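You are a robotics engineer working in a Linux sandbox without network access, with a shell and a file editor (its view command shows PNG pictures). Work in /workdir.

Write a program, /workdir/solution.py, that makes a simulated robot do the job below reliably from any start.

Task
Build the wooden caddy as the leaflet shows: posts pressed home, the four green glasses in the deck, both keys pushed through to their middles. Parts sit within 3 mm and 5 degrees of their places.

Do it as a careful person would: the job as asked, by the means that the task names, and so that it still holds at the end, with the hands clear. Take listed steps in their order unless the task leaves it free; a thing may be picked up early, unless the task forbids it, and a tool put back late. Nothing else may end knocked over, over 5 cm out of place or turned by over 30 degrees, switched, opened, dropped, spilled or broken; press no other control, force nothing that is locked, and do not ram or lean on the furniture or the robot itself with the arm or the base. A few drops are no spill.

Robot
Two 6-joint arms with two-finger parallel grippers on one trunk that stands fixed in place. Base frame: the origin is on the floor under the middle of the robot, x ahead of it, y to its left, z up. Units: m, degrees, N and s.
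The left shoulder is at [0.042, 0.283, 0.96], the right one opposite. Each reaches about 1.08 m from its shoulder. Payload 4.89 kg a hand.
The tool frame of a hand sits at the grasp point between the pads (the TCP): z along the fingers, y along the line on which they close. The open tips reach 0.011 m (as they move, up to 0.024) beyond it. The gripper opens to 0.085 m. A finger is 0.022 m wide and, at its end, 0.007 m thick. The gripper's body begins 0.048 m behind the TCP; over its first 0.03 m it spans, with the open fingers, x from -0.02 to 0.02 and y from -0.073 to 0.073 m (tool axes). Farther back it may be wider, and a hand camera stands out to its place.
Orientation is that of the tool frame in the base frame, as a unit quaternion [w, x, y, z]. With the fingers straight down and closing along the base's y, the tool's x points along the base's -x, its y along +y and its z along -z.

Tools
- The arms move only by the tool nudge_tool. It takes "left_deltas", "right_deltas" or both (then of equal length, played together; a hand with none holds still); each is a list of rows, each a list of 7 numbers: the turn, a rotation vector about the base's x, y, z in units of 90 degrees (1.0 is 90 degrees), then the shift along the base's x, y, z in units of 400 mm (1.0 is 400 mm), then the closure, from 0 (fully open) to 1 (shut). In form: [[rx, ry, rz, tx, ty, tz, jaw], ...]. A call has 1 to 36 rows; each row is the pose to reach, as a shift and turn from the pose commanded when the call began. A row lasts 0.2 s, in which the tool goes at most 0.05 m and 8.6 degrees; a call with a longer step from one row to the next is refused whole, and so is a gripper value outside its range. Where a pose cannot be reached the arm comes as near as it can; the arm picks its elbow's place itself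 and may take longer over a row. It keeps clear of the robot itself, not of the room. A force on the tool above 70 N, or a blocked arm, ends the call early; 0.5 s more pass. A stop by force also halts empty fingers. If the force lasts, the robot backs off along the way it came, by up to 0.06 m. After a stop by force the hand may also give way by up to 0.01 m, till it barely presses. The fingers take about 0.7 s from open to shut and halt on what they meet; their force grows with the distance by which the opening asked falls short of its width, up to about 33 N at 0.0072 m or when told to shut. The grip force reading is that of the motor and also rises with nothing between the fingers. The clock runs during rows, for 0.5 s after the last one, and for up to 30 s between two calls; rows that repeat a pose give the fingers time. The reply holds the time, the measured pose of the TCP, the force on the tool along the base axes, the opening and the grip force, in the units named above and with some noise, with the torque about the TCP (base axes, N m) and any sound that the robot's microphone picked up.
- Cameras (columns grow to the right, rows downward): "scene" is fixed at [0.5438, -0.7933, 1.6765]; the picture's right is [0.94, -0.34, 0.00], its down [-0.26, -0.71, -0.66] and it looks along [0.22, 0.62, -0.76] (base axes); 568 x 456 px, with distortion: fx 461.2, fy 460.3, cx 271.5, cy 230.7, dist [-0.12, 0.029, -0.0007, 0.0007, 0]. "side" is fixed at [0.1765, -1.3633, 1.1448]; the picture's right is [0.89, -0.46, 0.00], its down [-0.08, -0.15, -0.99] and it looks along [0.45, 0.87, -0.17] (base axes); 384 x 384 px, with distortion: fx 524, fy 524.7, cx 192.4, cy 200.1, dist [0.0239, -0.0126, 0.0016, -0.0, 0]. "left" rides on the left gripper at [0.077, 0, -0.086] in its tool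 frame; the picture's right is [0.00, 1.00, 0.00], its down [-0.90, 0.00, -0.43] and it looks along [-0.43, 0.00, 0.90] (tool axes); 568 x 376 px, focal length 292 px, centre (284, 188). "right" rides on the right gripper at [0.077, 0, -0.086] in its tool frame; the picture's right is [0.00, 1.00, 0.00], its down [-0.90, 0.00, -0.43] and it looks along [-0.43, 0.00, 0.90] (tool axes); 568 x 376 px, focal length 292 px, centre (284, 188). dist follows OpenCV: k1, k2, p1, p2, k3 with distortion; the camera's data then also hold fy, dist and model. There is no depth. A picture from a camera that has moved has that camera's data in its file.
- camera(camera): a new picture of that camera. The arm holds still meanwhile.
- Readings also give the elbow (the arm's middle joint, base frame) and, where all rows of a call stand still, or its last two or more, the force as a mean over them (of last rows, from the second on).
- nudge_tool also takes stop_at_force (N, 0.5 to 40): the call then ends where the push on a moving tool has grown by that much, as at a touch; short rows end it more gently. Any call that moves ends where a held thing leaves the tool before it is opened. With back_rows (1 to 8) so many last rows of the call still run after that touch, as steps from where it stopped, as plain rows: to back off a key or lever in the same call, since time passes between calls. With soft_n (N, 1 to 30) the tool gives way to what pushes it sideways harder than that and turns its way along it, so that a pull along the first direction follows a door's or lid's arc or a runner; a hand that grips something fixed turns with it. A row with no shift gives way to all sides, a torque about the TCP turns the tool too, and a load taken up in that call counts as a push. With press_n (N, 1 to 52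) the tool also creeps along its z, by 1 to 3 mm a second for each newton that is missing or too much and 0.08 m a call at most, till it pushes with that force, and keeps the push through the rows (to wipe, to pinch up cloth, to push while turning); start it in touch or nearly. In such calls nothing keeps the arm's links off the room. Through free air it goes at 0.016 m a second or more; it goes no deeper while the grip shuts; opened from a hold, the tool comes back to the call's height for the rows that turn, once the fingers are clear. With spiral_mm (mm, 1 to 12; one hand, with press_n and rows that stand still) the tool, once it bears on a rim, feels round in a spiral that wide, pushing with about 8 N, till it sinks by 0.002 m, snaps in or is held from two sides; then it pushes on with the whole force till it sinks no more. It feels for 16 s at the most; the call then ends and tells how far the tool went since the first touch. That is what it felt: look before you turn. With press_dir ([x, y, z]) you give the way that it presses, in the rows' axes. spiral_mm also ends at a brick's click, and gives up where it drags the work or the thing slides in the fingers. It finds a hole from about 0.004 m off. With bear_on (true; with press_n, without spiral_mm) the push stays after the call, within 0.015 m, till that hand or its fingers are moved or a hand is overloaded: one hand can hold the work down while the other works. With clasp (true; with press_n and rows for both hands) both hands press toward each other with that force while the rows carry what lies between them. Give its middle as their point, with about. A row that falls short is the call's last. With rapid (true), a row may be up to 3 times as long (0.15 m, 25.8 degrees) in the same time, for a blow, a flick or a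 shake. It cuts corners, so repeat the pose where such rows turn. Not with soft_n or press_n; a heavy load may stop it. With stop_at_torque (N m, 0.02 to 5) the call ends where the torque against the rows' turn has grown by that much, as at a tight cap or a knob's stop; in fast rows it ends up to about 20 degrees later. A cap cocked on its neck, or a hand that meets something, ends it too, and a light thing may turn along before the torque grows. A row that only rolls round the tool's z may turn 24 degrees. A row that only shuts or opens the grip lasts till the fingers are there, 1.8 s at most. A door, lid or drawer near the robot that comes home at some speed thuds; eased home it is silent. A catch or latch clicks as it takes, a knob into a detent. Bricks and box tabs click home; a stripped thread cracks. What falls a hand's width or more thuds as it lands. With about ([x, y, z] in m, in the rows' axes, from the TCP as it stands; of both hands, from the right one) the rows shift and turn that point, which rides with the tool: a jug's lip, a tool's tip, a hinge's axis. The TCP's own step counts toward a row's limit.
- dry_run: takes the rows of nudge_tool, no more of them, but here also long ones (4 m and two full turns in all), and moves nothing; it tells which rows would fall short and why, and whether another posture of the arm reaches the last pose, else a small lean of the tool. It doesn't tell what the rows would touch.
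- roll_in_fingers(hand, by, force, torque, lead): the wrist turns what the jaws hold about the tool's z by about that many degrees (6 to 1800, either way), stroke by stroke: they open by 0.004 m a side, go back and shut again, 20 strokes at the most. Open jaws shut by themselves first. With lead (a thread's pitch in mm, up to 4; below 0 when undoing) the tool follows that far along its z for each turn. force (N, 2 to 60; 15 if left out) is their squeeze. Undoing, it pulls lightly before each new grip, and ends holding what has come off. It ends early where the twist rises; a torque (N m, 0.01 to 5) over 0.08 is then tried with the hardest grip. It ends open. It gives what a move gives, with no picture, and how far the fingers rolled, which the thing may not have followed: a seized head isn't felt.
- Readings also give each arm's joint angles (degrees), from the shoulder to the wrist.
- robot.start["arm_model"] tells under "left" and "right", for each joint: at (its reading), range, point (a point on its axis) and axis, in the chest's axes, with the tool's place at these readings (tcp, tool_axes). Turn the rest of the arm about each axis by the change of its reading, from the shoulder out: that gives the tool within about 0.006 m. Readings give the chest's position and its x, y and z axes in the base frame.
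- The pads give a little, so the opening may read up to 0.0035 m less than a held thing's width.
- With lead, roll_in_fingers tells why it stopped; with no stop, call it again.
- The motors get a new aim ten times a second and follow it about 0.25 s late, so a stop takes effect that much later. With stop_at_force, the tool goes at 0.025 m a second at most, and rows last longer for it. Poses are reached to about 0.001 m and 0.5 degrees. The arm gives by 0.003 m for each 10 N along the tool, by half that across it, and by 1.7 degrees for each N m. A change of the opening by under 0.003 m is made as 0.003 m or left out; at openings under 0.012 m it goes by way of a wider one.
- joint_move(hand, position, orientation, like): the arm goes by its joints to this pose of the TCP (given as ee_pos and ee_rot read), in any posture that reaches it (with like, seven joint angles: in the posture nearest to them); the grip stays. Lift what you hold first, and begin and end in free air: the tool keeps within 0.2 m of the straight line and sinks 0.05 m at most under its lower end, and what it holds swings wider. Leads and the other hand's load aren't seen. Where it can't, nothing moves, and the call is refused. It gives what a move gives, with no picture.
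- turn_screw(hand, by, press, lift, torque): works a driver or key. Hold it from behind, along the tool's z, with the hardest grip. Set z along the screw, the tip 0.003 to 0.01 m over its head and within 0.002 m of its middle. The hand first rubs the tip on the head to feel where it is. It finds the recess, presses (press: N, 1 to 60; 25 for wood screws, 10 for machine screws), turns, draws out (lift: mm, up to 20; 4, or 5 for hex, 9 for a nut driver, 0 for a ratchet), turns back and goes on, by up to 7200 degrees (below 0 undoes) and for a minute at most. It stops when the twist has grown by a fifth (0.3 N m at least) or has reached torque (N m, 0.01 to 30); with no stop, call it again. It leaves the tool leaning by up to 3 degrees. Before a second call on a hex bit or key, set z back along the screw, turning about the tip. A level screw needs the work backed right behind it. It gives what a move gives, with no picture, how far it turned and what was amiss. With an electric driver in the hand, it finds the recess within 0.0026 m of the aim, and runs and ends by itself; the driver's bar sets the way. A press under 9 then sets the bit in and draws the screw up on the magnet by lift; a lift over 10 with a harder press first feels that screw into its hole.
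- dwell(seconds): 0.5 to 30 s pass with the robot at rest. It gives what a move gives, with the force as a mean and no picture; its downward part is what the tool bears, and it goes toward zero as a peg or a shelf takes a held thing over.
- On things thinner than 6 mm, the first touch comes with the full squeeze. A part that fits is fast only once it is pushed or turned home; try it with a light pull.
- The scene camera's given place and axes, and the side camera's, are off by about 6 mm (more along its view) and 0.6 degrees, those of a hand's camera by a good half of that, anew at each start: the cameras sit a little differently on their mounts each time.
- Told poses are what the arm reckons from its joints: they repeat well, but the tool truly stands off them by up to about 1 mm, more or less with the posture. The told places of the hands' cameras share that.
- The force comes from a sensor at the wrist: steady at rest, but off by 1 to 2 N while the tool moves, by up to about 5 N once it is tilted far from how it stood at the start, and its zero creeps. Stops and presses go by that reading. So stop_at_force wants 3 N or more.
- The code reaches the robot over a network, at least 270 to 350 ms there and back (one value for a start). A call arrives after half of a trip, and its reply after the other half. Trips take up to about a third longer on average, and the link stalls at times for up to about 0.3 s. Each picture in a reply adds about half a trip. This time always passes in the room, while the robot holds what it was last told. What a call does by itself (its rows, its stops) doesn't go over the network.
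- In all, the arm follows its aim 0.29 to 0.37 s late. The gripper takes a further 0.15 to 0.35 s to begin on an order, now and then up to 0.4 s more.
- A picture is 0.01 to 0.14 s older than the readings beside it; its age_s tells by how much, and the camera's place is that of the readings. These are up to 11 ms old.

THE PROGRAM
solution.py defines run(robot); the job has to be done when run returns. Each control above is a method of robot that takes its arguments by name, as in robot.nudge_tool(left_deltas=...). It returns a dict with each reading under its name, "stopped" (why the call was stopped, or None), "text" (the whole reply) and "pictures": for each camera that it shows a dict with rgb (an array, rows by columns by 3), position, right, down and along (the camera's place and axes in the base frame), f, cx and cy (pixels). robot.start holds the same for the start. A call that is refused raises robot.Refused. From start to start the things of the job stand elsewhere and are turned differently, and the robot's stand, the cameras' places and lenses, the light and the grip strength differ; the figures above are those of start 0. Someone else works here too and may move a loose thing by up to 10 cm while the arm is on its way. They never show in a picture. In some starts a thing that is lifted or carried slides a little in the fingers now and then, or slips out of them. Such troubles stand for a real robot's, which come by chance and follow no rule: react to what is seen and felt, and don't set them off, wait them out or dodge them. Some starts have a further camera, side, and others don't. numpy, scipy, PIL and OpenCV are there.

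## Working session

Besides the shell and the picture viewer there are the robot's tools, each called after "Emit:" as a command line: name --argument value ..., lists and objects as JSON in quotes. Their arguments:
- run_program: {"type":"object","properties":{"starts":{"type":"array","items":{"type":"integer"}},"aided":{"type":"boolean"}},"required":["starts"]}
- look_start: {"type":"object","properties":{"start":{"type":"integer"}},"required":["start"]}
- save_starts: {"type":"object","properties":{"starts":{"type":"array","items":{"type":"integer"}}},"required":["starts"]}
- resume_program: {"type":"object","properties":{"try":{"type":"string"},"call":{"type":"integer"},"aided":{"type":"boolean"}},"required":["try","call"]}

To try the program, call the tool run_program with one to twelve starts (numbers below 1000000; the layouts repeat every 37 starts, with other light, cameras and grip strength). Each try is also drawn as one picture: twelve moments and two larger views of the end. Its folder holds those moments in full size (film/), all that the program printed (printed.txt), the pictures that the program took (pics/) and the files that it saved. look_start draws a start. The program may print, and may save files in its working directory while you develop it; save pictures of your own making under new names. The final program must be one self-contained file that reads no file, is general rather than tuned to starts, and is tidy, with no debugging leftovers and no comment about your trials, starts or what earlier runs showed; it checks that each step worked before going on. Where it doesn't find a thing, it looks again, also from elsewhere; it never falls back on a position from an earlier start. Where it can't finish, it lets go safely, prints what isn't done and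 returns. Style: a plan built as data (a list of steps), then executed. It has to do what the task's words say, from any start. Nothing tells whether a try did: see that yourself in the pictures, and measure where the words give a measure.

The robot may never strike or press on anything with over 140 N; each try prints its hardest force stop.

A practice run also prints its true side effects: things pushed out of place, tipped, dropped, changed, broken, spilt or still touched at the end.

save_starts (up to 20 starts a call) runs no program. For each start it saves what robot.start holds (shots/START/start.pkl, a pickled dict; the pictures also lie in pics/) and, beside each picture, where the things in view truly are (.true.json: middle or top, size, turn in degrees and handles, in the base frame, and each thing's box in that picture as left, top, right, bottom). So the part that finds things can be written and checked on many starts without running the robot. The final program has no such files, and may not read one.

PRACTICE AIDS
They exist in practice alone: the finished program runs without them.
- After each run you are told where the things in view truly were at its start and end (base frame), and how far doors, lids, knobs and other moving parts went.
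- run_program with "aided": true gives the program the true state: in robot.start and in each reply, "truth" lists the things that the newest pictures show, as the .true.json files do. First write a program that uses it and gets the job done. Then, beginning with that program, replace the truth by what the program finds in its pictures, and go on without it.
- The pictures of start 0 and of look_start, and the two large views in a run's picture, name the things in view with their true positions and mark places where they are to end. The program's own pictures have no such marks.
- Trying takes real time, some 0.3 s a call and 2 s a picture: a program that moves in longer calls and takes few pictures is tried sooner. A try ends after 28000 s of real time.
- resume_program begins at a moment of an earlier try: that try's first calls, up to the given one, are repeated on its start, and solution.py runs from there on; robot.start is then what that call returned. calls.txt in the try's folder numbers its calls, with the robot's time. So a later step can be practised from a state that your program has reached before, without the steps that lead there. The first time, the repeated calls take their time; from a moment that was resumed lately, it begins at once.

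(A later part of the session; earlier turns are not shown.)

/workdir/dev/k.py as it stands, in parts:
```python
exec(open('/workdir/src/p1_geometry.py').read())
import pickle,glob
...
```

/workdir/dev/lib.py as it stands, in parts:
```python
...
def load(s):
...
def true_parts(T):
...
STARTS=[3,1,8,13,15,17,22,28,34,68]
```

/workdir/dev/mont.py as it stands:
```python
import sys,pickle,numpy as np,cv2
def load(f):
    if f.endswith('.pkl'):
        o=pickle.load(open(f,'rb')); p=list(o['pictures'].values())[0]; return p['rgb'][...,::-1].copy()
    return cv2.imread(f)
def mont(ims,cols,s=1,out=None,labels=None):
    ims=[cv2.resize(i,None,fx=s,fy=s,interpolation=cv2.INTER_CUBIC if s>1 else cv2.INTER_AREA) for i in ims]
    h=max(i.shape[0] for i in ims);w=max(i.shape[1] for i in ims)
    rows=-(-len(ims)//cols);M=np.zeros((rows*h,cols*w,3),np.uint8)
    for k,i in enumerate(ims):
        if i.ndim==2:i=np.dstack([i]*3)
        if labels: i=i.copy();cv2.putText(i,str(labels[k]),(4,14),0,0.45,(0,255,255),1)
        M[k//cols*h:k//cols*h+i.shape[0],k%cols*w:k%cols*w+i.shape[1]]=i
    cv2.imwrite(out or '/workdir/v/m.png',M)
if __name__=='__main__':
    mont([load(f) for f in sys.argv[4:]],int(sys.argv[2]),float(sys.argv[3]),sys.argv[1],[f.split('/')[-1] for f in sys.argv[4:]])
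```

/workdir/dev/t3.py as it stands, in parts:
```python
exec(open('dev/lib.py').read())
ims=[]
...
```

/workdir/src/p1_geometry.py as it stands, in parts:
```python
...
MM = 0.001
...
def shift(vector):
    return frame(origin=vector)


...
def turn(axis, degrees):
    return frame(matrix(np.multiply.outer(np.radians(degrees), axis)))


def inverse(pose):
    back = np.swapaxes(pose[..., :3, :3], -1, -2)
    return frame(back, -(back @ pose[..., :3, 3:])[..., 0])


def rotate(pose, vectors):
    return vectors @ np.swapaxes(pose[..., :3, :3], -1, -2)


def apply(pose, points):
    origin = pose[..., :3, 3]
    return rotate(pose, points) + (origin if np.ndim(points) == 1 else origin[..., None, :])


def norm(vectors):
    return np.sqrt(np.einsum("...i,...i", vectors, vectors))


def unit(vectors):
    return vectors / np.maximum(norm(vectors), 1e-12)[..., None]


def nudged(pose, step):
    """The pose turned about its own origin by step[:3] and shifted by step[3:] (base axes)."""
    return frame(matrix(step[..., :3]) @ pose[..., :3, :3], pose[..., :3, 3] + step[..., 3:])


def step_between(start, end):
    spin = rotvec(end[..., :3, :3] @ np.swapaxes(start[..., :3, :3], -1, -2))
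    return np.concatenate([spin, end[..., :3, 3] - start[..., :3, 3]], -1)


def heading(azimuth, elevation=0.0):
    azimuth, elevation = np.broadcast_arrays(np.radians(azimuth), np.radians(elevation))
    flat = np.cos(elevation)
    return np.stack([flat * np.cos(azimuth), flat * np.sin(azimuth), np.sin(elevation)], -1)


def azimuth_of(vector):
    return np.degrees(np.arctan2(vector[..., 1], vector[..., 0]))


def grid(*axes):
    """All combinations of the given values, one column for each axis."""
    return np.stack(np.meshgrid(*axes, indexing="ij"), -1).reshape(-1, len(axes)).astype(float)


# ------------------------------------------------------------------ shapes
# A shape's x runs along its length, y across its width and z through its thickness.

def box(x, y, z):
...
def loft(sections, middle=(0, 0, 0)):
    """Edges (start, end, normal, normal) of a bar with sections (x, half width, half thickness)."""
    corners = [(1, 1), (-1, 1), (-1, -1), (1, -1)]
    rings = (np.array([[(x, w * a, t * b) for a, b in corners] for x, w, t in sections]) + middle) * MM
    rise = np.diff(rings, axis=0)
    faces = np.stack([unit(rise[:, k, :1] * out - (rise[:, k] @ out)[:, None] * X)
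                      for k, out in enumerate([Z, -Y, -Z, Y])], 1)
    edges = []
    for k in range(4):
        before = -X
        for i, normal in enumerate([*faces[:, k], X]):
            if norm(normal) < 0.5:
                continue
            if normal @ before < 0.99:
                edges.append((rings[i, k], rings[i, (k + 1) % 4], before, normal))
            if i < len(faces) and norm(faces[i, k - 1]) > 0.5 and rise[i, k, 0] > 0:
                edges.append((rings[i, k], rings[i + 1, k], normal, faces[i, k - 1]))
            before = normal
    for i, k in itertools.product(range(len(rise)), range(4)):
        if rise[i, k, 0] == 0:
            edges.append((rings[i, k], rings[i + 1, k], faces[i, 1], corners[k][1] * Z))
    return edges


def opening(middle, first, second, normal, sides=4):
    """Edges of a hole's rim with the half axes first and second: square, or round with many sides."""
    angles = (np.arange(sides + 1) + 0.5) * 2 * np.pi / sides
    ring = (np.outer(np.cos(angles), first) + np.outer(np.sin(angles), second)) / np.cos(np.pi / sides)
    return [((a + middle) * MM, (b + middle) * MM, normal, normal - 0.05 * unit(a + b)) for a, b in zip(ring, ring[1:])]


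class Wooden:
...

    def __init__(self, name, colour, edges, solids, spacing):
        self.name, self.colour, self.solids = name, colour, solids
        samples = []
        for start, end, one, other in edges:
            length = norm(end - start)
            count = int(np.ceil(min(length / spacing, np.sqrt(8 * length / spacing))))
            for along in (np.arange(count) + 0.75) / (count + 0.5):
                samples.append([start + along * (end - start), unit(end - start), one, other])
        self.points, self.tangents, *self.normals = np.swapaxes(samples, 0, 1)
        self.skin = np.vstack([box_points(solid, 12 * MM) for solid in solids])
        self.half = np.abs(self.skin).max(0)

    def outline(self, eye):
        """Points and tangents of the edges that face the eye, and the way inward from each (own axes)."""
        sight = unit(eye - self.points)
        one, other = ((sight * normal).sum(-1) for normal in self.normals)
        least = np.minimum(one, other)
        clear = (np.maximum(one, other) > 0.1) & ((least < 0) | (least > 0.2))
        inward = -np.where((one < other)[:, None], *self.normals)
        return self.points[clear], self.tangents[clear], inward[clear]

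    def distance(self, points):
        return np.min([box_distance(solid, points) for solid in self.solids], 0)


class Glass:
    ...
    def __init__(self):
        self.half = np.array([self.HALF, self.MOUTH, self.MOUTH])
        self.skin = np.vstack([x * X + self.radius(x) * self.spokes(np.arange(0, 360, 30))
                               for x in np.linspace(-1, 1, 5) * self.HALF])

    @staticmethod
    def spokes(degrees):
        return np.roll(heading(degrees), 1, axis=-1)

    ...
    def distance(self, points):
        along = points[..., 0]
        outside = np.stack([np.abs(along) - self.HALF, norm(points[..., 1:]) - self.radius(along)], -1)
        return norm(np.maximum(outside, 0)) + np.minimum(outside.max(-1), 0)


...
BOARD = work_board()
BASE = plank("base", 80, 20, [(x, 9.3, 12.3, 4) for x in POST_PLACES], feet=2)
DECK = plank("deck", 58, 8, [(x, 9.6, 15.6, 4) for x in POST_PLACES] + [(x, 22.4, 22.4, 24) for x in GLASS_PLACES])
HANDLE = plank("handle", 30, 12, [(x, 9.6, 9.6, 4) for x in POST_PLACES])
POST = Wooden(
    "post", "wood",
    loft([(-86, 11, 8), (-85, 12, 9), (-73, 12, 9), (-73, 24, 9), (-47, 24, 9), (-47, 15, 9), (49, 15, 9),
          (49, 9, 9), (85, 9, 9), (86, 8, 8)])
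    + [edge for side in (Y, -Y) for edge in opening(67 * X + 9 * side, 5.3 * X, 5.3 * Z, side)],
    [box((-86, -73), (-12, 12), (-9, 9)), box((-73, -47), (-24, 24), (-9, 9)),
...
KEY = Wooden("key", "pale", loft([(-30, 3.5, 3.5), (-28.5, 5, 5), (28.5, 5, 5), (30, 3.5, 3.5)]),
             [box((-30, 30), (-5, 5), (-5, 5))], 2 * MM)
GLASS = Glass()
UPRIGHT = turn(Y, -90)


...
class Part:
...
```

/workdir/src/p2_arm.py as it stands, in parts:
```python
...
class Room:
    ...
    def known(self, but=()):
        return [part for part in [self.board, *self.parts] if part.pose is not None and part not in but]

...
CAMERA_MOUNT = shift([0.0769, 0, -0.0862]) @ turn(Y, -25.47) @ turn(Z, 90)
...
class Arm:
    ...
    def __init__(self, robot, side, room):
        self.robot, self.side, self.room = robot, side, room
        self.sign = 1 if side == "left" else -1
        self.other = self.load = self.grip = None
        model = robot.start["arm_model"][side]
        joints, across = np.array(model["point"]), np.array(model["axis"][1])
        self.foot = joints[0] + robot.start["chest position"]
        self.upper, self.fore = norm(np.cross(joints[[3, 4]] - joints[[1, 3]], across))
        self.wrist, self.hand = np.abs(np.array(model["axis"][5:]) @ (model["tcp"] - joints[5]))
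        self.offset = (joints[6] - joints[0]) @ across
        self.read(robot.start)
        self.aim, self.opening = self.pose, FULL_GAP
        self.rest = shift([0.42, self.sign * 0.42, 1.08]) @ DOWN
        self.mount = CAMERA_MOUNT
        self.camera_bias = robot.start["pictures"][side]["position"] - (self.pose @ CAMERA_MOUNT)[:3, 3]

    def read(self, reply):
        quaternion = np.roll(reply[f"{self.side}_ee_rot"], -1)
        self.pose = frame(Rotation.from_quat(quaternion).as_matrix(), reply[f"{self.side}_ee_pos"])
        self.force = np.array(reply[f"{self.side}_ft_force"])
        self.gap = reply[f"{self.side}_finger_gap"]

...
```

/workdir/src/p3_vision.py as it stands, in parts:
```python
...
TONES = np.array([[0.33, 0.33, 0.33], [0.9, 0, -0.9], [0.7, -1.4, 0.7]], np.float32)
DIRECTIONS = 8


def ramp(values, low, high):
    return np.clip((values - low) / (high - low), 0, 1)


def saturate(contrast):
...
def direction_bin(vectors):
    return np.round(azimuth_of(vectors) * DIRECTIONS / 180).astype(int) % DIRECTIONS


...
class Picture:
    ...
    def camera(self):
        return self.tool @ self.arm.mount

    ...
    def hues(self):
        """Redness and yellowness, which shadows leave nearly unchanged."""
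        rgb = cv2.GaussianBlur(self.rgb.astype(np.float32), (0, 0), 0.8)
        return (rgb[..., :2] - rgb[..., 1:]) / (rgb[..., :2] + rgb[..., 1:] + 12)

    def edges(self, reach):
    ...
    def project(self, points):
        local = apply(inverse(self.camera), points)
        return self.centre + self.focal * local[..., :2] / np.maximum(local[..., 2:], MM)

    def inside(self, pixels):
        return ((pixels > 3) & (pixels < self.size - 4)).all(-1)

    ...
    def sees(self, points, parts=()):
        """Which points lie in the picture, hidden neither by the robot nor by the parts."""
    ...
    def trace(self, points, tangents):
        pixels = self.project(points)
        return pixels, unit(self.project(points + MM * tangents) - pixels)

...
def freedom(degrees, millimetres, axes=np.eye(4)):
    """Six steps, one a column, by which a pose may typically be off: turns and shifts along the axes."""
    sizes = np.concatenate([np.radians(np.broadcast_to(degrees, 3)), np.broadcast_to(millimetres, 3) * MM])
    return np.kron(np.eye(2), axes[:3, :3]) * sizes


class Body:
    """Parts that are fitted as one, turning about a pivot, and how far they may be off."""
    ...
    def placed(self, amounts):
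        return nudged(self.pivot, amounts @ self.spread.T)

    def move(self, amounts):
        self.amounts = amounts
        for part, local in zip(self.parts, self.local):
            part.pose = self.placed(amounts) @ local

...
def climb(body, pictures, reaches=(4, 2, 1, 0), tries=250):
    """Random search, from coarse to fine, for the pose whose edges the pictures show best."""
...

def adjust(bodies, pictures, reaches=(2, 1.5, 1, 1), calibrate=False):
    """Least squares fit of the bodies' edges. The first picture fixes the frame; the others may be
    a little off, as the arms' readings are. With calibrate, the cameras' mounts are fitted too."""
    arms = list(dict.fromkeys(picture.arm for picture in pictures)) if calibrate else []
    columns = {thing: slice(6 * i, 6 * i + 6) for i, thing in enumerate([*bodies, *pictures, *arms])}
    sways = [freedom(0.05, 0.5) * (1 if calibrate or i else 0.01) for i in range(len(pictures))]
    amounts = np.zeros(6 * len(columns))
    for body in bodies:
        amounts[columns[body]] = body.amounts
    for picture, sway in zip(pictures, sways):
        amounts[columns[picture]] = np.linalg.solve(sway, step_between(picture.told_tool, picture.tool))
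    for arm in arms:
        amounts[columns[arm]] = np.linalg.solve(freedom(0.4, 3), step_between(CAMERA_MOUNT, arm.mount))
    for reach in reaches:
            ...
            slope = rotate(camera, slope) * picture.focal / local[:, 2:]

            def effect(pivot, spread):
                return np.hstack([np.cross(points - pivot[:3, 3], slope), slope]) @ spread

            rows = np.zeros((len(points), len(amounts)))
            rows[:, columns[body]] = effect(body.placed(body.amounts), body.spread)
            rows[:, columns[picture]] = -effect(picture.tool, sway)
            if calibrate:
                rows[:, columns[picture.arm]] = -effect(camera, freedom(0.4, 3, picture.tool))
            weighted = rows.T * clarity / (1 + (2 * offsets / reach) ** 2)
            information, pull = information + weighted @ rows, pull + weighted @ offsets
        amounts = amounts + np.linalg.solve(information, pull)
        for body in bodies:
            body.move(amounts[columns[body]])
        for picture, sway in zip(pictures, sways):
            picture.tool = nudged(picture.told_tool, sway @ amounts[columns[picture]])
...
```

View /workdir/v/m.png

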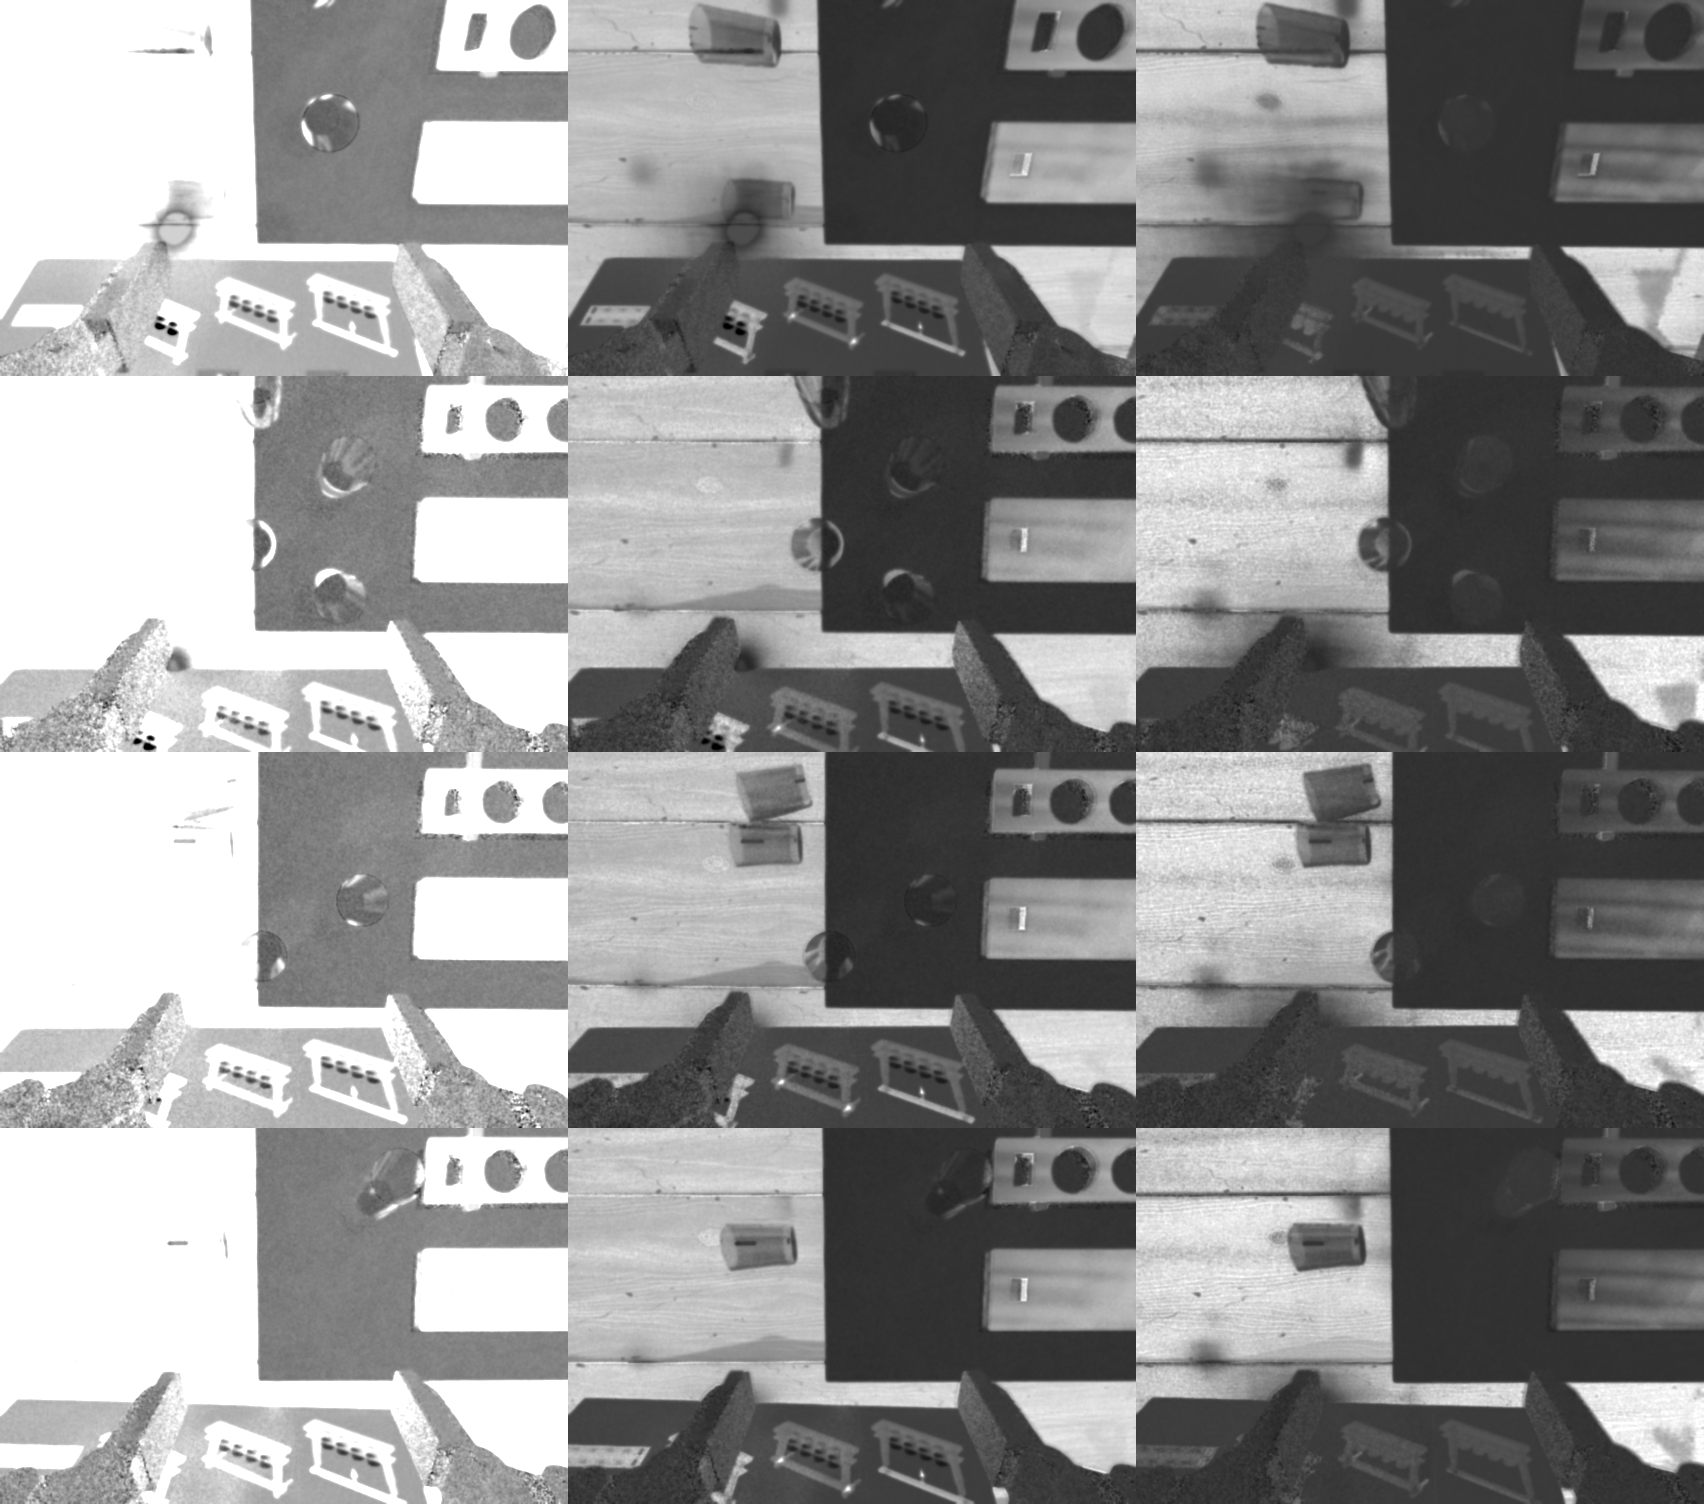

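```bash
cd /workdir && python3 - <<'E'
s=open('src/p1_geometry.py').read()
s=s.replace('''    """Edges (start, end, normal, normal) of a bar with sections (x, half width, half thickness)."""''','''    """Edges (start, end, two normals, way into the wood) of a bar with sections (x, half y, half z)."""''')
s=s.replace('''faces[i, 1], corners[k][1] * Z))
    return edges''','''faces[i, 1], corners[k][1] * Z))
    return [(*edge, -unit(edge[2] + edge[3])) for edge in edges]''')
s=s.replace("normal, normal - 0.05 * unit(a + b)) for","normal, normal, unit(a + b)) for")
s=s.replace("for start, end, one, other in edges:","for start, end, *ways in edges:").replace("unit(end - start), one, other])","unit(end - start), *ways])")
s=s.replace("self.points, self.tangents, *self.normals = ","self.points, self.tangents, *self.normals, self.inward = ")
s=s.replace('''        inward = -np.where((one < other)[:, None], *self.normals)
''','').replace("self.tangents[clear], inward[clear]","self.tangents[clear], self.inward[clear]")
s=s.replace('''    def __init__(self, name, colour, edges, solids, spacing):
        self.name, self.colour, self.solids = name, colour, solids
''','''    def __init__(self, name, colour, edges, solids, spacing):
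        self.name, self.colour, self.solids = name, colour, solids
''')
s=s.replace('''        self.half = np.abs(self.skin).max(0)

    def outline''','''        self.half = np.abs(self.skin).max(0)
        self.stances = [(shift(solids[0][1] * Z), 2 * solids[0][1][2])]

    def outline''')
s=s.replace('''np.linspace(-1, 1, 5) * self.HALF])

    @staticmethod''','''np.linspace(-1, 1, 5) * self.HALF])
        self.stances = [(shift(self.HALF * Z) @ UPRIGHT, 2 * self.HALF),
                        (shift(self.radius(0) * Z) @ turn(Y, -self.TAPER), self.radius(0))]

    @staticmethod''')
s=s.replace("UPRIGHT = turn(Y, -90)\n","").replace("z through its thickness.\n","z through its thickness. Its\n# stances are the ways it can rest on a floor: a pose, and the height of its clearest edges.\n\nUPRIGHT = turn(Y, -90)\n\n")
open('src/p1_geometry.py','w').write(s)
s=open('src/p2_arm.py').read()
s=s.replace("        self.mount = CAMERA_MOUNT\n","        self.mount, self.grey = CAMERA_MOUNT, np.zeros(2)\n")
open('src/p2_arm.py','w').write(s)
s=open('src/p3_vision.py').read()
s=s.replace("DIRECTIONS = 8\n",'''DIRECTIONS = 8
# Ellipses (middle, half axes) of redness and yellowness in percent, counted from the board's grey.
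COLOURS = {"grey": [((0, 0), (4, 4))],
           "wood": [((31, 20), (9, 13)), ((16, 6), (9, 5))],  # plain and with a sheen
           "pale": [((9, 17), (4, 6))],
           "green": [((-4, 3.5), (4, 2.2)), ((12, 11), (8, 8))]}  # before the board and before wood
''')
s=s.replace("        return (rgb[..., :2] - rgb[..., 1:]) / (rgb[..., :2] + rgb[..., 1:] + 12)\n",'''        return 100 * (rgb[..., :2] - rgb[..., 1:]) / (rgb[..., :2] + rgb[..., 1:] + 12)

    @cached_property
    def open_view(self):
        """Mask of the pixels that show no part of the robot."""
        pixels = grid(*[np.arange(1.5, size, 4) for size in self.size])
        rays = np.column_stack([(pixels - self.centre) / self.focal, np.ones(len(pixels))])
        free = self.sees(apply(self.camera, rays)).reshape(-1, len(np.unique(pixels[:, 1])))
        return cv2.resize(free.T.astype(np.uint8), self.size, interpolation=cv2.INTER_NEAREST) > 0

    def grey(self):
        """The hue that this camera gives to bright colourless things."""
        plain = self.open_view & (norm(self.hues) < 14)
        brightness = self.rgb.mean(-1)
        return np.median(self.hues[plain & (brightness > 0.7 * np.percentile(brightness[plain], 90))], 0)

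    def colour(self, name, cells):
        hues = self.hues[cells] - self.arm.grey
        return np.max([ramp(norm((hues - middle) / half), 1.4, 0.8) for middle, half in COLOURS[name]], 0)
''')
s+='''def likeness(part, pictures):
    """How well (0 to 1) the pictures bear the part's pose out, and how much of it they show."""
    edges, colours = [], []
    for picture in pictures:
        points, tangents, inward = picture.outline(part)
        pixels, ways = picture.trace(points, tangents)
        edges.extend(picture.edges(1)[(direction_bin(ways), *picture.cells(pixels))] / 255)
        colours.extend(picture.colour(part.shape.colour, picture.cells(picture.project(points + 3.5 * MM * inward))))
    if not edges:
        return 0.0, 0.0
    return np.mean(edges) * ramp(np.mean(colours), -0.2, 0.5), len(edges) / len(part.shape.outline(Z)[0])


def fit(part, pictures, spread, reaches=(4, 2, 1, 0)):
    body = Body([part], spread)
    climb(body, pictures, reaches)
    adjust([body], pictures)


def calibrate(parts, pictures):
    """Finds how the cameras sit on the hands, from pictures of the same flat parts from several sides."""
    for picture in pictures:
        kit = Body(parts, freedom(0.3, 4), picture.camera[:3, 3])
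        climb(kit, [picture], (6, 3, 1))
        picture.tool = kit.pivot @ inverse(kit.placed(kit.amounts)) @ picture.tool
        kit.move(np.zeros(6))
    bodies = [Body([part], freedom((0.05, 0.05, 2), (5, 5, 1))) for part in parts]
    adjust(bodies, pictures, (4, 3, 3, 2, 1.5, 1, 1), mounts=True)


# ------------------------------------------------------------------ searching

CELL = 3 * MM


def top_view(pictures, colour, corner, counts):
    """Maps of a level plane as the pictures show it: edges for each direction, and last the colour."""
    points = corner + CELL * grid(range(counts[0]), range(counts[1]), [0])
    sums, weights = np.zeros((DIRECTIONS + 1, len(points)), np.float32), np.full(len(points), 0.2)
    for picture in pictures:
        pixels = picture.project(points)
        seen = np.flatnonzero(picture.inside(pixels) & picture.open_view[picture.cells(pixels)])
        if len(seen):
            cells = picture.cells(pixels[seen])
            edges = picture.edges(int(np.clip(CELL * picture.focal / (picture.camera[2, 3] - corner[2]), 2, 4)))
            along_x, along_y = (picture.project(points[seen] + MM * axis) - pixels[seen] for axis in (X, Y))
            for k, way in enumerate(heading(np.arange(DIRECTIONS) * 180 / DIRECTIONS)):
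                sums[k, seen] += edges[(direction_bin(way[0] * along_x + way[1] * along_y), *cells)] / 255
            sums[-1, seen] += picture.colour(colour, cells)
            weights[seen] += 1
    return ((sums + 0.06) / weights).astype(np.float32).reshape(-1, *counts)


def proposals(shape, stance, level, pictures, region, count):
    """The likeliest poses of a shape in a stance, anywhere in the region (least and most x and y)."""
    points, tangents, inward = shape.outline(apply(inverse(stance), 9 * Z))
    points, tangents, inward = apply(stance, points), rotate(stance, tangents), rotate(stance, inward)
    chosen = np.flatnonzero((np.abs(points[:, 2] - level) < 2.5 * MM) | (shape is GLASS and stance[2, 0] < 0.5))
    chosen = chosen[np.abs(tangents[chosen, 2]) < 0.7]
    chosen = chosen[np.linspace(0, len(chosen) - 1, 64).astype(int)]
    points, tangents, within = points[chosen], tangents[chosen], (points + 4.5 * MM * inward)[chosen[::3]]
    radius = norm(points[:, :2]).max()
    rim, (rows, columns) = int(radius / CELL) + 3, np.ceil((region[1] - region[0]) / CELL).astype(int)
    maps = top_view(pictures, shape.colour, np.array([*(region[0] - rim * CELL), level]),
                    (rows + 2 * rim, columns + 2 * rim))

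    def mean_at(planes, places):
        total = np.zeros((rows, columns), np.float32)
        for plane, (i, j) in zip(planes, rim + np.round(places[:, :2] / CELL).astype(int)):
            total += maps[plane, i:i + rows, j:j + columns]
        return total / len(places)

    is_round = shape is GLASS and stance[2, 0] > 0.5
    yaws = turn(Z, np.linspace(0, 360, 1 if is_round else 4 * int(min(radius / CELL, 36)), endpoint=False))
    best, best_yaw = np.zeros((rows, columns), np.float32), np.zeros((rows, columns), int)
    for index, yaw in enumerate(yaws):
        score = (mean_at(direction_bin(rotate(yaw, tangents)), rotate(yaw, points))
                 * ramp(mean_at([-1] * len(within), rotate(yaw, within)), -0.3, 0.7))
        best_yaw[score > best] = index
        best = np.maximum(best, score)
    peaks = np.argwhere(best == cv2.dilate(best, np.ones((7, 7))))
    peaks = peaks[np.argsort(-best[tuple(peaks.T)])[:count]]
    return [(best[i, j], shift([*(region[0] + CELL * np.array([i, j])), 0]) @ yaws[best_yaw[i, j]] @ stance)
            for i, j in peaks]


'''
s=s.replace("reaches=(2, 1.5, 1, 1), calibrate=False)","reaches=(2, 1.5, 1, 1), mounts=False)").replace("With calibrate, the cameras' mounts","With mounts, the cameras' mounts").replace("if calibrate else []","if mounts else []").replace("if calibrate or i","if mounts or i").replace("            if calibrate:","            if mounts:")
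open('src/p3_vision.py','w').write(s)
E
cat > dev/t4.py <<'E'
exec(open('dev/lib.py').read())
for s in STARTS[:int(sys.argv[1])]:
    room,A,P,T=load(s);B,parts=true_parts(T)
    for p in P[:2]: p.arm.grey=p.grey()
    print(s,[a.grey for a in A.values()])
    def rep(shape,k,floor,pics,region,n):
        t=time.time();st,lev=shape.stances[k]
        pr=proposals(shape,shift(floor*Z)@st,floor+lev,pics,region,n)
        tr=[B] if shape is BOARD else [p.pose for p in parts if p.shape is shape]
        print('  ',shape.name,k,'%.1fs'%(time.time()-t),' '.join('%.2f:%d,%d'%(sc,min(norm(q[:3,3]-u[:3,3]) for u in tr)*1000,azimuth_of(q[:3,0])) for sc,q in pr))
    rep(BOARD,0,.76,P[:2],np.array([[.45,-.2],[.9,.25]]),3)
    reg=B[:2,3]+np.array([[-.26,-.5],[.22,.45]])
    rep(BASE,0,.769,P[:2],reg,3);rep(DECK,0,.779,P[:2],reg,3);rep(HANDLE,0,.779,P[:2],reg,3);rep(POST,0,.769,P[:2],reg,5)
    room.board.pose=B;room.parts=parts;t=time.time()
    wood=[p for p in parts if p.shape.colour=='wood'];t0=[p.pose for p in wood]
    for p in wood: p.pose=shift([.003,-.003,0])@p.pose
    calibrate(wood,P[:14])
    e=np.array([step_between(q,p.pose)*np.repeat([57.3,1000],3) for p,q in zip(wood,t0)])
    print('   cal %.1fs'%(time.time()-t),e.mean(0)[2:],e.std(0)[2:])
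    rep(KEY,0,.779,P[:14],reg,5);rep(GLASS,0,.769,P[:14],reg,7);rep(GLASS,1,.76,P[:14],reg,6)
E
python3 dev/t4.py 6
```

```text
3 [array([-6.69, -4.98], dtype=float32), array([-6.61, -3.56], dtype=float32)]
   board 0 0.2s 0.77:0,89 0.53:39,-90 0.50:45,89
   base 0 0.2s 0.73:0,89 0.49:108,-90 0.44:126,89
   deck 0 0.2s 0.75:1,-90 0.56:58,-90 0.49:56,89
   handle 0 0.2s 0.79:0,89 0.67:195,-90 0.65:19,89
   post 0 0.2s 0.70:2,0 0.67:4,0 0.57:294,-96 0.56:326,89 0.55:332,80
   cal 2.2s [-0.03 -0.16 -0.31 -0.17] [0.02 0.19 0.32 0.08]
   key 0 0.7s 0.77:2,0 0.72:2,0 0.60:34,-90 0.49:25,89 0.39:629,-90
   glass 0 0.1s 0.62:3,0 0.58:2,0 0.41:95,0 0.39:535,0 0.38:134,0 0.38:38,0 0.34:26,0
   glass 1 0.2s 0.62:530,89 0.61:518,-90 0.57:8,83 0.54:3,-96 0.51:495,-90 0.48:487,180
1 [array([-0.62, -0.79], dtype=float32), array([-2.77, -0.69], dtype=float32)]
   board 0 0.2s 0.78:2,89 0.45:47,89 0.44:37,-90
   base 0 0.2s 0.76:1,-90 0.46:123,89 0.45:105,-90
   deck 0 0.2s 0.78:1,-90 0.57:58,89 0.51:56,89
   handle 0 0.2s 0.75:1,-90 0.61:198,-90 0.56:168,-90
   post 0 0.1s 0.72:0,0 0.71:0,0 0.51:294,-96 0.50:295,-83 0.50:208,-80
   cal 2.0s [ 0.04 -0.17 -0.19  0.1 ] [0.01 0.22 0.28 0.12]
   key 0 0.7s 0.72:1,180 0.69:1,180 0.52:31,-99 0.47:25,89 0.36:20,0
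   glass 0 0.1s 0.48:2,0 0.47:1,0 0.46:3,0 0.42:1,0 0.33:135,0 0.30:692,0 0.30:100,0
   glass 1 0.2s 0.57:500,-90 0.47:476,-90 0.46:533,96 0.46:190,-90 0.43:346,83 0.42:149,83
8 [array([-4.73, -2.15], dtype=float32), array([-3.24, -0.89], dtype=float32)]
   board 0 0.2s 0.65:4,-90 0.45:47,89 0.42:22,89
   base 0 0.2s 0.71:5,89 0.46:120,89 0.45:102,-90
   deck 0 0.2s 0.75:4,89 0.59:55,89 0.51:62,89
   handle 0 0.2s 0.75:7,89 0.63:201,89 0.58:171,-90
   post 0 0.2s 0.73:4,0 0.70:4,0 0.53:179,-96 0.53:319,-93 0.52:300,-96
   cal 2.0s [-0.02  0.47 -0.17 -0.2 ] [0.02 0.17 0.28 0.11]
   key 0 0.7s 0.71:2,0 0.64:2,0 0.54:31,81 0.44:25,-90 0.35:35,89
   glass 0 0.1s 0.56:3,0 0.55:1,0 0.38:107,0 0.37:113,0 0.37:497,0 0.36:676,0 0.35:124,0
   glass 1 0.2s 0.57:1,89 0.54:2,-76 0.52:501,-173 0.51:486,-90 0.47:463,-90 0.46:209,-90
13 [array([-4.72, -2.13], dtype=float32), array([-2.1 , -0.42], dtype=float32)]
   board 0 0.2s 0.61:3,89 0.41:50,89 0.38:33,-90
   base 0 0.2s 0.69:3,89 0.53:16,-90 0.46:123,89
   deck 0 0.2s 0.71:2,-90 0.56:55,-90 0.50:62,89
   handle 0 0.2s 0.67:1,89 0.64:195,89 0.57:168,-90
   post 0 0.2s 0.75:4,0 0.70:4,0 0.52:208,-80 0.51:330,93 0.51:318,96
   cal 2.1s [ 0.01  0.06  0.01 -0.24] [0.02 0.16 0.26 0.06]
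   key 0 0.7s 0.69:1,180 0.66:1,180 0.57:31,-99 0.46:25,-90 0.34:29,81
   glass 0 0.1s 0.51:1,0 0.48:0,0 0.36:186,0 0.36:221,0 0.35:31,0 0.34:502,0 0.33:20,0
   glass 1 0.2s 0.59:475,89 0.55:4,83 0.51:2,89 0.50:493,-173 0.50:452,-96 0.49:510,96
15 [array([1.74, 4.11], dtype=float32), array([1.5 , 3.43], dtype=float32)]
   board 0 0.2s 0.70:3,89 0.49:46,89 0.45:45,-90
   base 0 0.2s 0.74:3,-90 0.48:126,89 0.47:111,-90
   deck 0 0.2s 0.77:5,89 0.60:55,-87 0.53:59,89
   handle 0 0.2s 0.67:192,89 0.65:3,-90 0.61:165,-90
   post 0 0.2s 0.72:5,0 0.71:5,0 0.54:174,-96 0.54:327,89 0.54:334,83
   cal 2.0s [-0.07  0.31 -0.16 -0.15] [0.02 0.22 0.3  0.06]
   key 0 0.7s 0.72:2,0 0.68:2,0 0.59:31,-99 0.51:25,-90 0.35:34,-90
   glass 0 0.1s 0.53:1,0 0.46:1,0 0.40:77,0 0.40:47,0 0.35:517,0 0.35:138,0 0.34:33,0
   glass 1 0.2s 0.63:1,110 0.59:509,-90 0.57:521,96 0.57:520,-173 0.57:3,110 0.53:486,-96
17 [array([0.61, 0.73], dtype=float32), array([-0.59, -0.07], dtype=float32)]
   board 0 0.2s 0.64:1,89 0.63:11,-90 0.48:34,89
   base 0 0.2s 0.70:10,-90 0.67:4,89 0.51:28,-90
   deck 0 0.2s 0.58:7,-90 0.57:5,89 0.45:64,-90
   handle 0 0.2s 0.62:195,-90 0.59:10,89 0.59:198,89
   post 0 0.1s 0.72:12,0 0.71:9,0 0.53:299,89 0.51:200,-80 0.51:306,80
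   cal 2.1s [ 0.04 -0.17  0.21 -0.04] [0.01 0.18 0.25 0.12]
   key 0 0.7s 0.75:1,180 0.71:1,180 0.57:31,-99 0.51:27,99 0.34:623,-81
   glass 0 0.1s 0.53:1,0 0.44:1,0 0.42:106,0 0.33:474,0 0.32:639,0 0.32:169,0 0.32:478,0
   glass 1 0.2s 0.61:456,89 0.56:462,-83 0.54:4,-103 0.52:3,96 0.49:433,-90 0.46:165,-90
```

```bash
cd /workdir && cat >> src/p3_vision.py <<'E'
def overlap(part, room):
    """How deep the part would stick in other things."""
    skin = apply(part.pose, np.vstack([part.shape.skin, part.shape.skin * [1, 0.5, 0.5], part.shape.skin * X]))
    return max([0, *(-other.distance(skin).min() for other in room.known(but=[part]))])


E
cat > dev/t5.py <<'E'
exec(open('dev/lib.py').read())
def pol(part,pics):
    d=[]
    for p in pics:
        pts,tan,inw=p.outline(part)
        if not len(pts): continue
        px,w=p.trace(pts,tan);n=w[:,::-1]*[1,-1];c=p.project(part.middle);n*=np.sign(((px-c)*n).sum(1))[:,None]
        hull=cv2.convexHull(p.project(apply(part.pose,GLASS.skin)).astype(np.float32))
        k=np.array([cv2.pointPolygonTest(hull,tuple(map(float,q)),True)<1 for q in px])
        s=.003*p.focal/norm(part.middle-p.camera[:3,3])+1
        d+=list((p.hues[p.cells(px+s*n)]-p.hues[p.cells(px-1.5*s*n)])[k,0])
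    return np.mean(ramp(np.array(d),0,3)) if d else 0
for s in STARTS[:int(sys.argv[1])]:
    room,A,P,T=load(s);B,parts=true_parts(T)
    for p in P[:2]: p.arm.grey=p.grey()
    room.board.pose=B;room.parts=wood=[p for p in parts if p.shape.colour=='wood']
    calibrate(wood,P[:14]);print(s)
    reg=B[:2,3]+np.array([[-.26,-.5],[.22,.45]])
    def rep(shape,k,floor,pics,region,n):
        t=time.time();st,lev=shape.stances[k];o=[]
        tr=[p.pose for p in parts if p.shape is shape]
        for sc,q in proposals(shape,shift(floor*Z)@st,floor+lev,pics,region,n):
            if overlap(Part(shape,q),room)>.004 or len(o)>5: continue
            res=[]
            for fl in ([0,180] if k else [0]):
                part=Part(shape,nudged(q,np.r_[0,0,np.radians(fl),0,0,0]))
                vis=sorted([p for p in pics if p.sees(apply(part.pose,shape.skin)).mean()>.6],key=lambda p:norm(p.camera[:3,3]-part.middle))[:4]
                if vis: fit(part,vis,freedom((.5,.5,5),(3,3,1)))
                res.append((likeness(part,vis)[0],part))
            l,part=max(res,key=lambda r:r[0])
            o.append('%.2f/%s/p%.2f:%d,%d'%(sc,'|'.join('%.2f'%r[0] for r in res),pol(part,vis) if shape is GLASS else 0,min(norm(part.middle-u[:3,3]) for u in tr)*1000,azimuth_of(part.pose[:3,0])))
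        print('  ',shape.name,k,'%.1fs'%(time.time()-t),*o)
    rep(KEY,0,.779,P[:14],reg,5);room.parts=[p for p in parts if p.shape is not GLASS];rep(GLASS,0,.769,P[:14],reg,10);rep(GLASS,1,.76,P[:14],reg,25)
E
python3 dev/t5.py 10
```

```text
3
   key 0 1.1s 0.77/0.65/p0.00:0,0 0.71/0.65/p0.00:0,0 0.60/0.47/p0.00:33,-87 0.49/0.30/p0.00:27,89 0.39/0.26/p0.00:627,-84
   glass 0 0.8s 0.62/0.66/p0.41:1,149 0.58/0.58/p0.09:1,-118 0.41/0.17/p0.27:100,-58 0.41/0.18/p0.26:102,-175 0.39/0.08/p0.28:532,6 0.39/0.20/p0.69:34,35
   glass 1 1.7s 0.58/0.37|0.50/p0.87:2,-92 0.56/0.44|0.58/p0.97:1,-96 0.47/0.19|0.24/p0.28:117,2 0.46/0.22|0.19/p0.18:481,-175 0.45/0.34|0.37/p0.46:33,-95 0.44/0.15|0.12/p0.56:140,93
1
   key 0 1.0s 0.72/0.63/p0.00:0,-179 0.69/0.63/p0.00:0,-179 0.52/0.50/p0.00:27,-90 0.48/0.28/p0.00:29,-73 0.48/0.31/p0.00:28,91
   glass 0 0.9s 0.48/0.51/p0.59:1,-149 0.47/0.48/p0.29:0,153 0.46/0.52/p0.56:0,167 0.41/0.45/p0.24:1,-135 0.33/0.15/p0.47:682,-150 0.33/0.16/p0.26:141,-56
   glass 1 1.7s 0.48/0.19|0.12/p0.34:511,-175 0.45/0.16|0.10/p0.62:195,-95 0.43/0.18|0.15/p0.44:336,85 0.42/0.13|0.11/p0.52:155,93 0.41/0.12|0.12/p0.59:391,-93 0.40/0.17|0.19/p0.28:461,-5
8
   key 0 1.0s 0.71/0.63/p0.00:1,0 0.64/0.59/p0.00:1,0 0.55/0.30/p0.00:32,89 0.44/0.23/p0.00:32,-90 0.35/0.34/p0.00:35,86
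   glass 0 0.7s 0.56/0.54/p0.61:0,-135 0.55/0.52/p0.31:1,-176 0.38/0.19/p0.28:107,-30 0.38/0.18/p0.26:111,-77 0.37/0.18/p0.33:499,177 0.35/0.14/p0.33:677,123
   glass 1 1.7s 0.57/0.48|0.58/p0.91:1,-89 0.54/0.57|0.43/p0.93:1,-76 0.52/0.24|0.14/p0.44:498,-175 0.42/0.20|0.18/p0.26:449,-175 0.39/0.34|0.30/p0.64:373,-100 0.38/0.20|0.30/p0.05:138,94
13
   key 0 1.0s 0.69/0.63/p0.00:0,-179 0.66/0.58/p0.00:0,-179 0.56/0.50/p0.00:28,-95 0.46/0.27/p0.00:29,-83 0.34/0.19/p0.00:26,68
   glass 0 0.9s 0.51/0.64/p0.28:1,164 0.47/0.51/p0.28:0,-179 0.36/0.15/p0.32:185,-56 0.36/0.11/p0.26:214,24 0.35/0.28/p0.84:27,169 0.33/0.17/p0.31:500,-10
   glass 1 1.6s 0.56/0.41|0.57/p0.97:1,-97 0.51/0.48|0.62/p0.97:2,-87 0.50/0.18|0.15/p0.38:488,-175 0.43/0.20|0.18/p0.22:442,-174 0.42/0.14|0.12/p0.58:95,95 0.38/0.21|0.25/p0.15:82,97
15
   key 0 1.0s 0.72/0.64/p0.00:1,0 0.68/0.63/p0.00:0,0 0.59/0.57/p0.00:27,-90 0.51/0.36/p0.00:28,-88 0.35/0.27/p0.00:36,-94
   glass 0 0.8s 0.53/0.49/p0.23:0,-155 0.46/0.54/p0.32:0,-148 0.41/0.20/p0.15:83,-54 0.40/0.18/p0.18:46,-101 0.35/0.15/p0.16:144,32 0.35/0.15/p0.33:517,-133
   glass 1 1.6s 0.63/0.60|0.47/p0.98:1,-71 0.56/0.25|0.18/p0.42:512,176 0.55/0.42|0.50/p0.79:1,-72 0.46/0.17|0.14/p0.63:297,84 0.46/0.15|0.17/p0.32:472,0 0.43/0.14|0.14/p0.45:93,-90
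17
   key 0 1.0s 0.75/0.66/p0.00:0,-179 0.71/0.66/p0.00:0,-179 0.57/0.28/p0.00:30,-106 0.51/0.33/p0.00:28,89 0.34/0.14/p0.00:617,-83
   glass 0 0.9s 0.53/0.57/p0.42:0,-150 0.44/0.64/p0.25:0,-158 0.42/0.17/p0.29:105,91 0.34/0.16/p0.37:482,-89 0.32/0.09/p0.28:166,30 0.32/0.17/p0.11:483,121
   glass 1 1.8s 0.53/0.46|0.55/p0.94:1,-88 0.53/0.58|0.43/p0.98:1,-107 0.44/0.12|0.12/p0.59:354,-95 0.42/0.12|0.12/p0.45:140,-95 0.42/0.18|0.19/p0.31:423,-4 0.41/0.21|0.32/p0.04:97,97
22
   key 0 1.1s 0.72/0.59/p0.00:1,-179 0.71/0.61/p0.00:1,-179 0.57/0.30/p0.00:29,78 0.47/0.34/p0.00:30,97 0.35/0.16/p0.00:39,-86
   glass 0 0.7s 0.73/0.71/p0.64:1,-25 0.61/0.74/p0.22:1,-112 0.44/0.17/p0.28:139,-89 0.39/0.20/p0.31:172,-121 0.38/0.21/p0.31:168,-7 0.35/0.12/p0.28:185,-38
   glass 1 1.7s 0.57/0.60|0.45/p0.97:1,-79 0.54/0.46|0.60/p0.96:1,-90 0.54/0.23|0.19/p0.34:491,-171 0.48/0.21|0.20/p0.20:441,-174 0.44/0.21|0.23/p0.29:158,2 0.42/0.14|0.20/p0.25:204,7
28
   key 0 1.0s 0.71/0.65/p0.00:0,0 0.69/0.64/p0.00:0,179 0.54/0.31/p0.00:33,89 0.47/0.54/p0.00:27,-89 0.34/0.13/p0.00:38,83
   glass 0 0.8s 0.60/0.73/p0.22:1,-83 0.55/0.57/p0.44:0,150 0.38/0.16/p0.27:93,-106 0.34/0.09/p0.36:96,127 0.33/0.18/p0.30:539,0 0.32/0.21/p0.65:28,117
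   glass 1 1.6s 0.62/0.38|0.46/p0.53:1,-96 0.56/0.26|0.17/p0.41:548,-175 0.54/0.61|0.44/p0.97:0,-77 0.44/0.16|0.17/p0.65:330,-95 0.42/0.13|0.12/p0.47:124,92 0.41/0.19|0.18/p0.22:498,-175
34
   key 0 1.0s 0.73/0.62/p0.00:0,0 0.69/0.62/p0.00:0,-179 0.56/0.38/p0.00:32,89 0.52/0.60/p0.00:603,-92 0.47/0.33/p0.00:28,90
   glass 0 0.7s 0.59/0.71/p0.24:1,-177 0.56/0.60/p0.32:0,143 0.39/0.31/p0.94:27,72 0.38/0.20/p0.22:87,-64 0.37/0.18/p0.22:62,-84 0.35/0.22/p0.22:128,42
   glass 1 1.4s 0.58/0.56|0.61/p0.95:0,-89 0.57/0.48|0.69/p0.98:0,-90 0.52/0.26|0.17/p0.39:481,176 0.44/0.20|0.20/p0.21:439,-175 0.42/0.12|0.13/p0.45:131,-94 0.41/0.24|0.23/p0.42:35,95
68
   key 0 1.0s 0.75/0.68/p0.00:0,0 0.74/0.66/p0.00:0,0 0.58/0.44/p0.00:32,-92 0.50/0.30/p0.00:30,-89 0.38/0.39/p0.00:36,83
   glass 0 0.8s 0.52/0.64/p0.32:1,177 0.47/0.50/p0.40:1,112 0.47/0.54/p0.39:0,-101 0.46/0.17/p0.25:34,-39 0.39/0.26/p0.26:78,-88 0.38/0.15/p0.26:46,-176
   glass 1 1.5s 0.61/0.46|0.49/p0.33:13,-92 0.49/0.18|0.17/p0.20:446,-175 0.45/0.36|0.22/p0.17:52,-89 0.45/0.16|0.17/p0.60:296,-95 0.44/0.19|0.24/p0.36:79,20 0.43/0.22|0.20/p0.20:35,2
```

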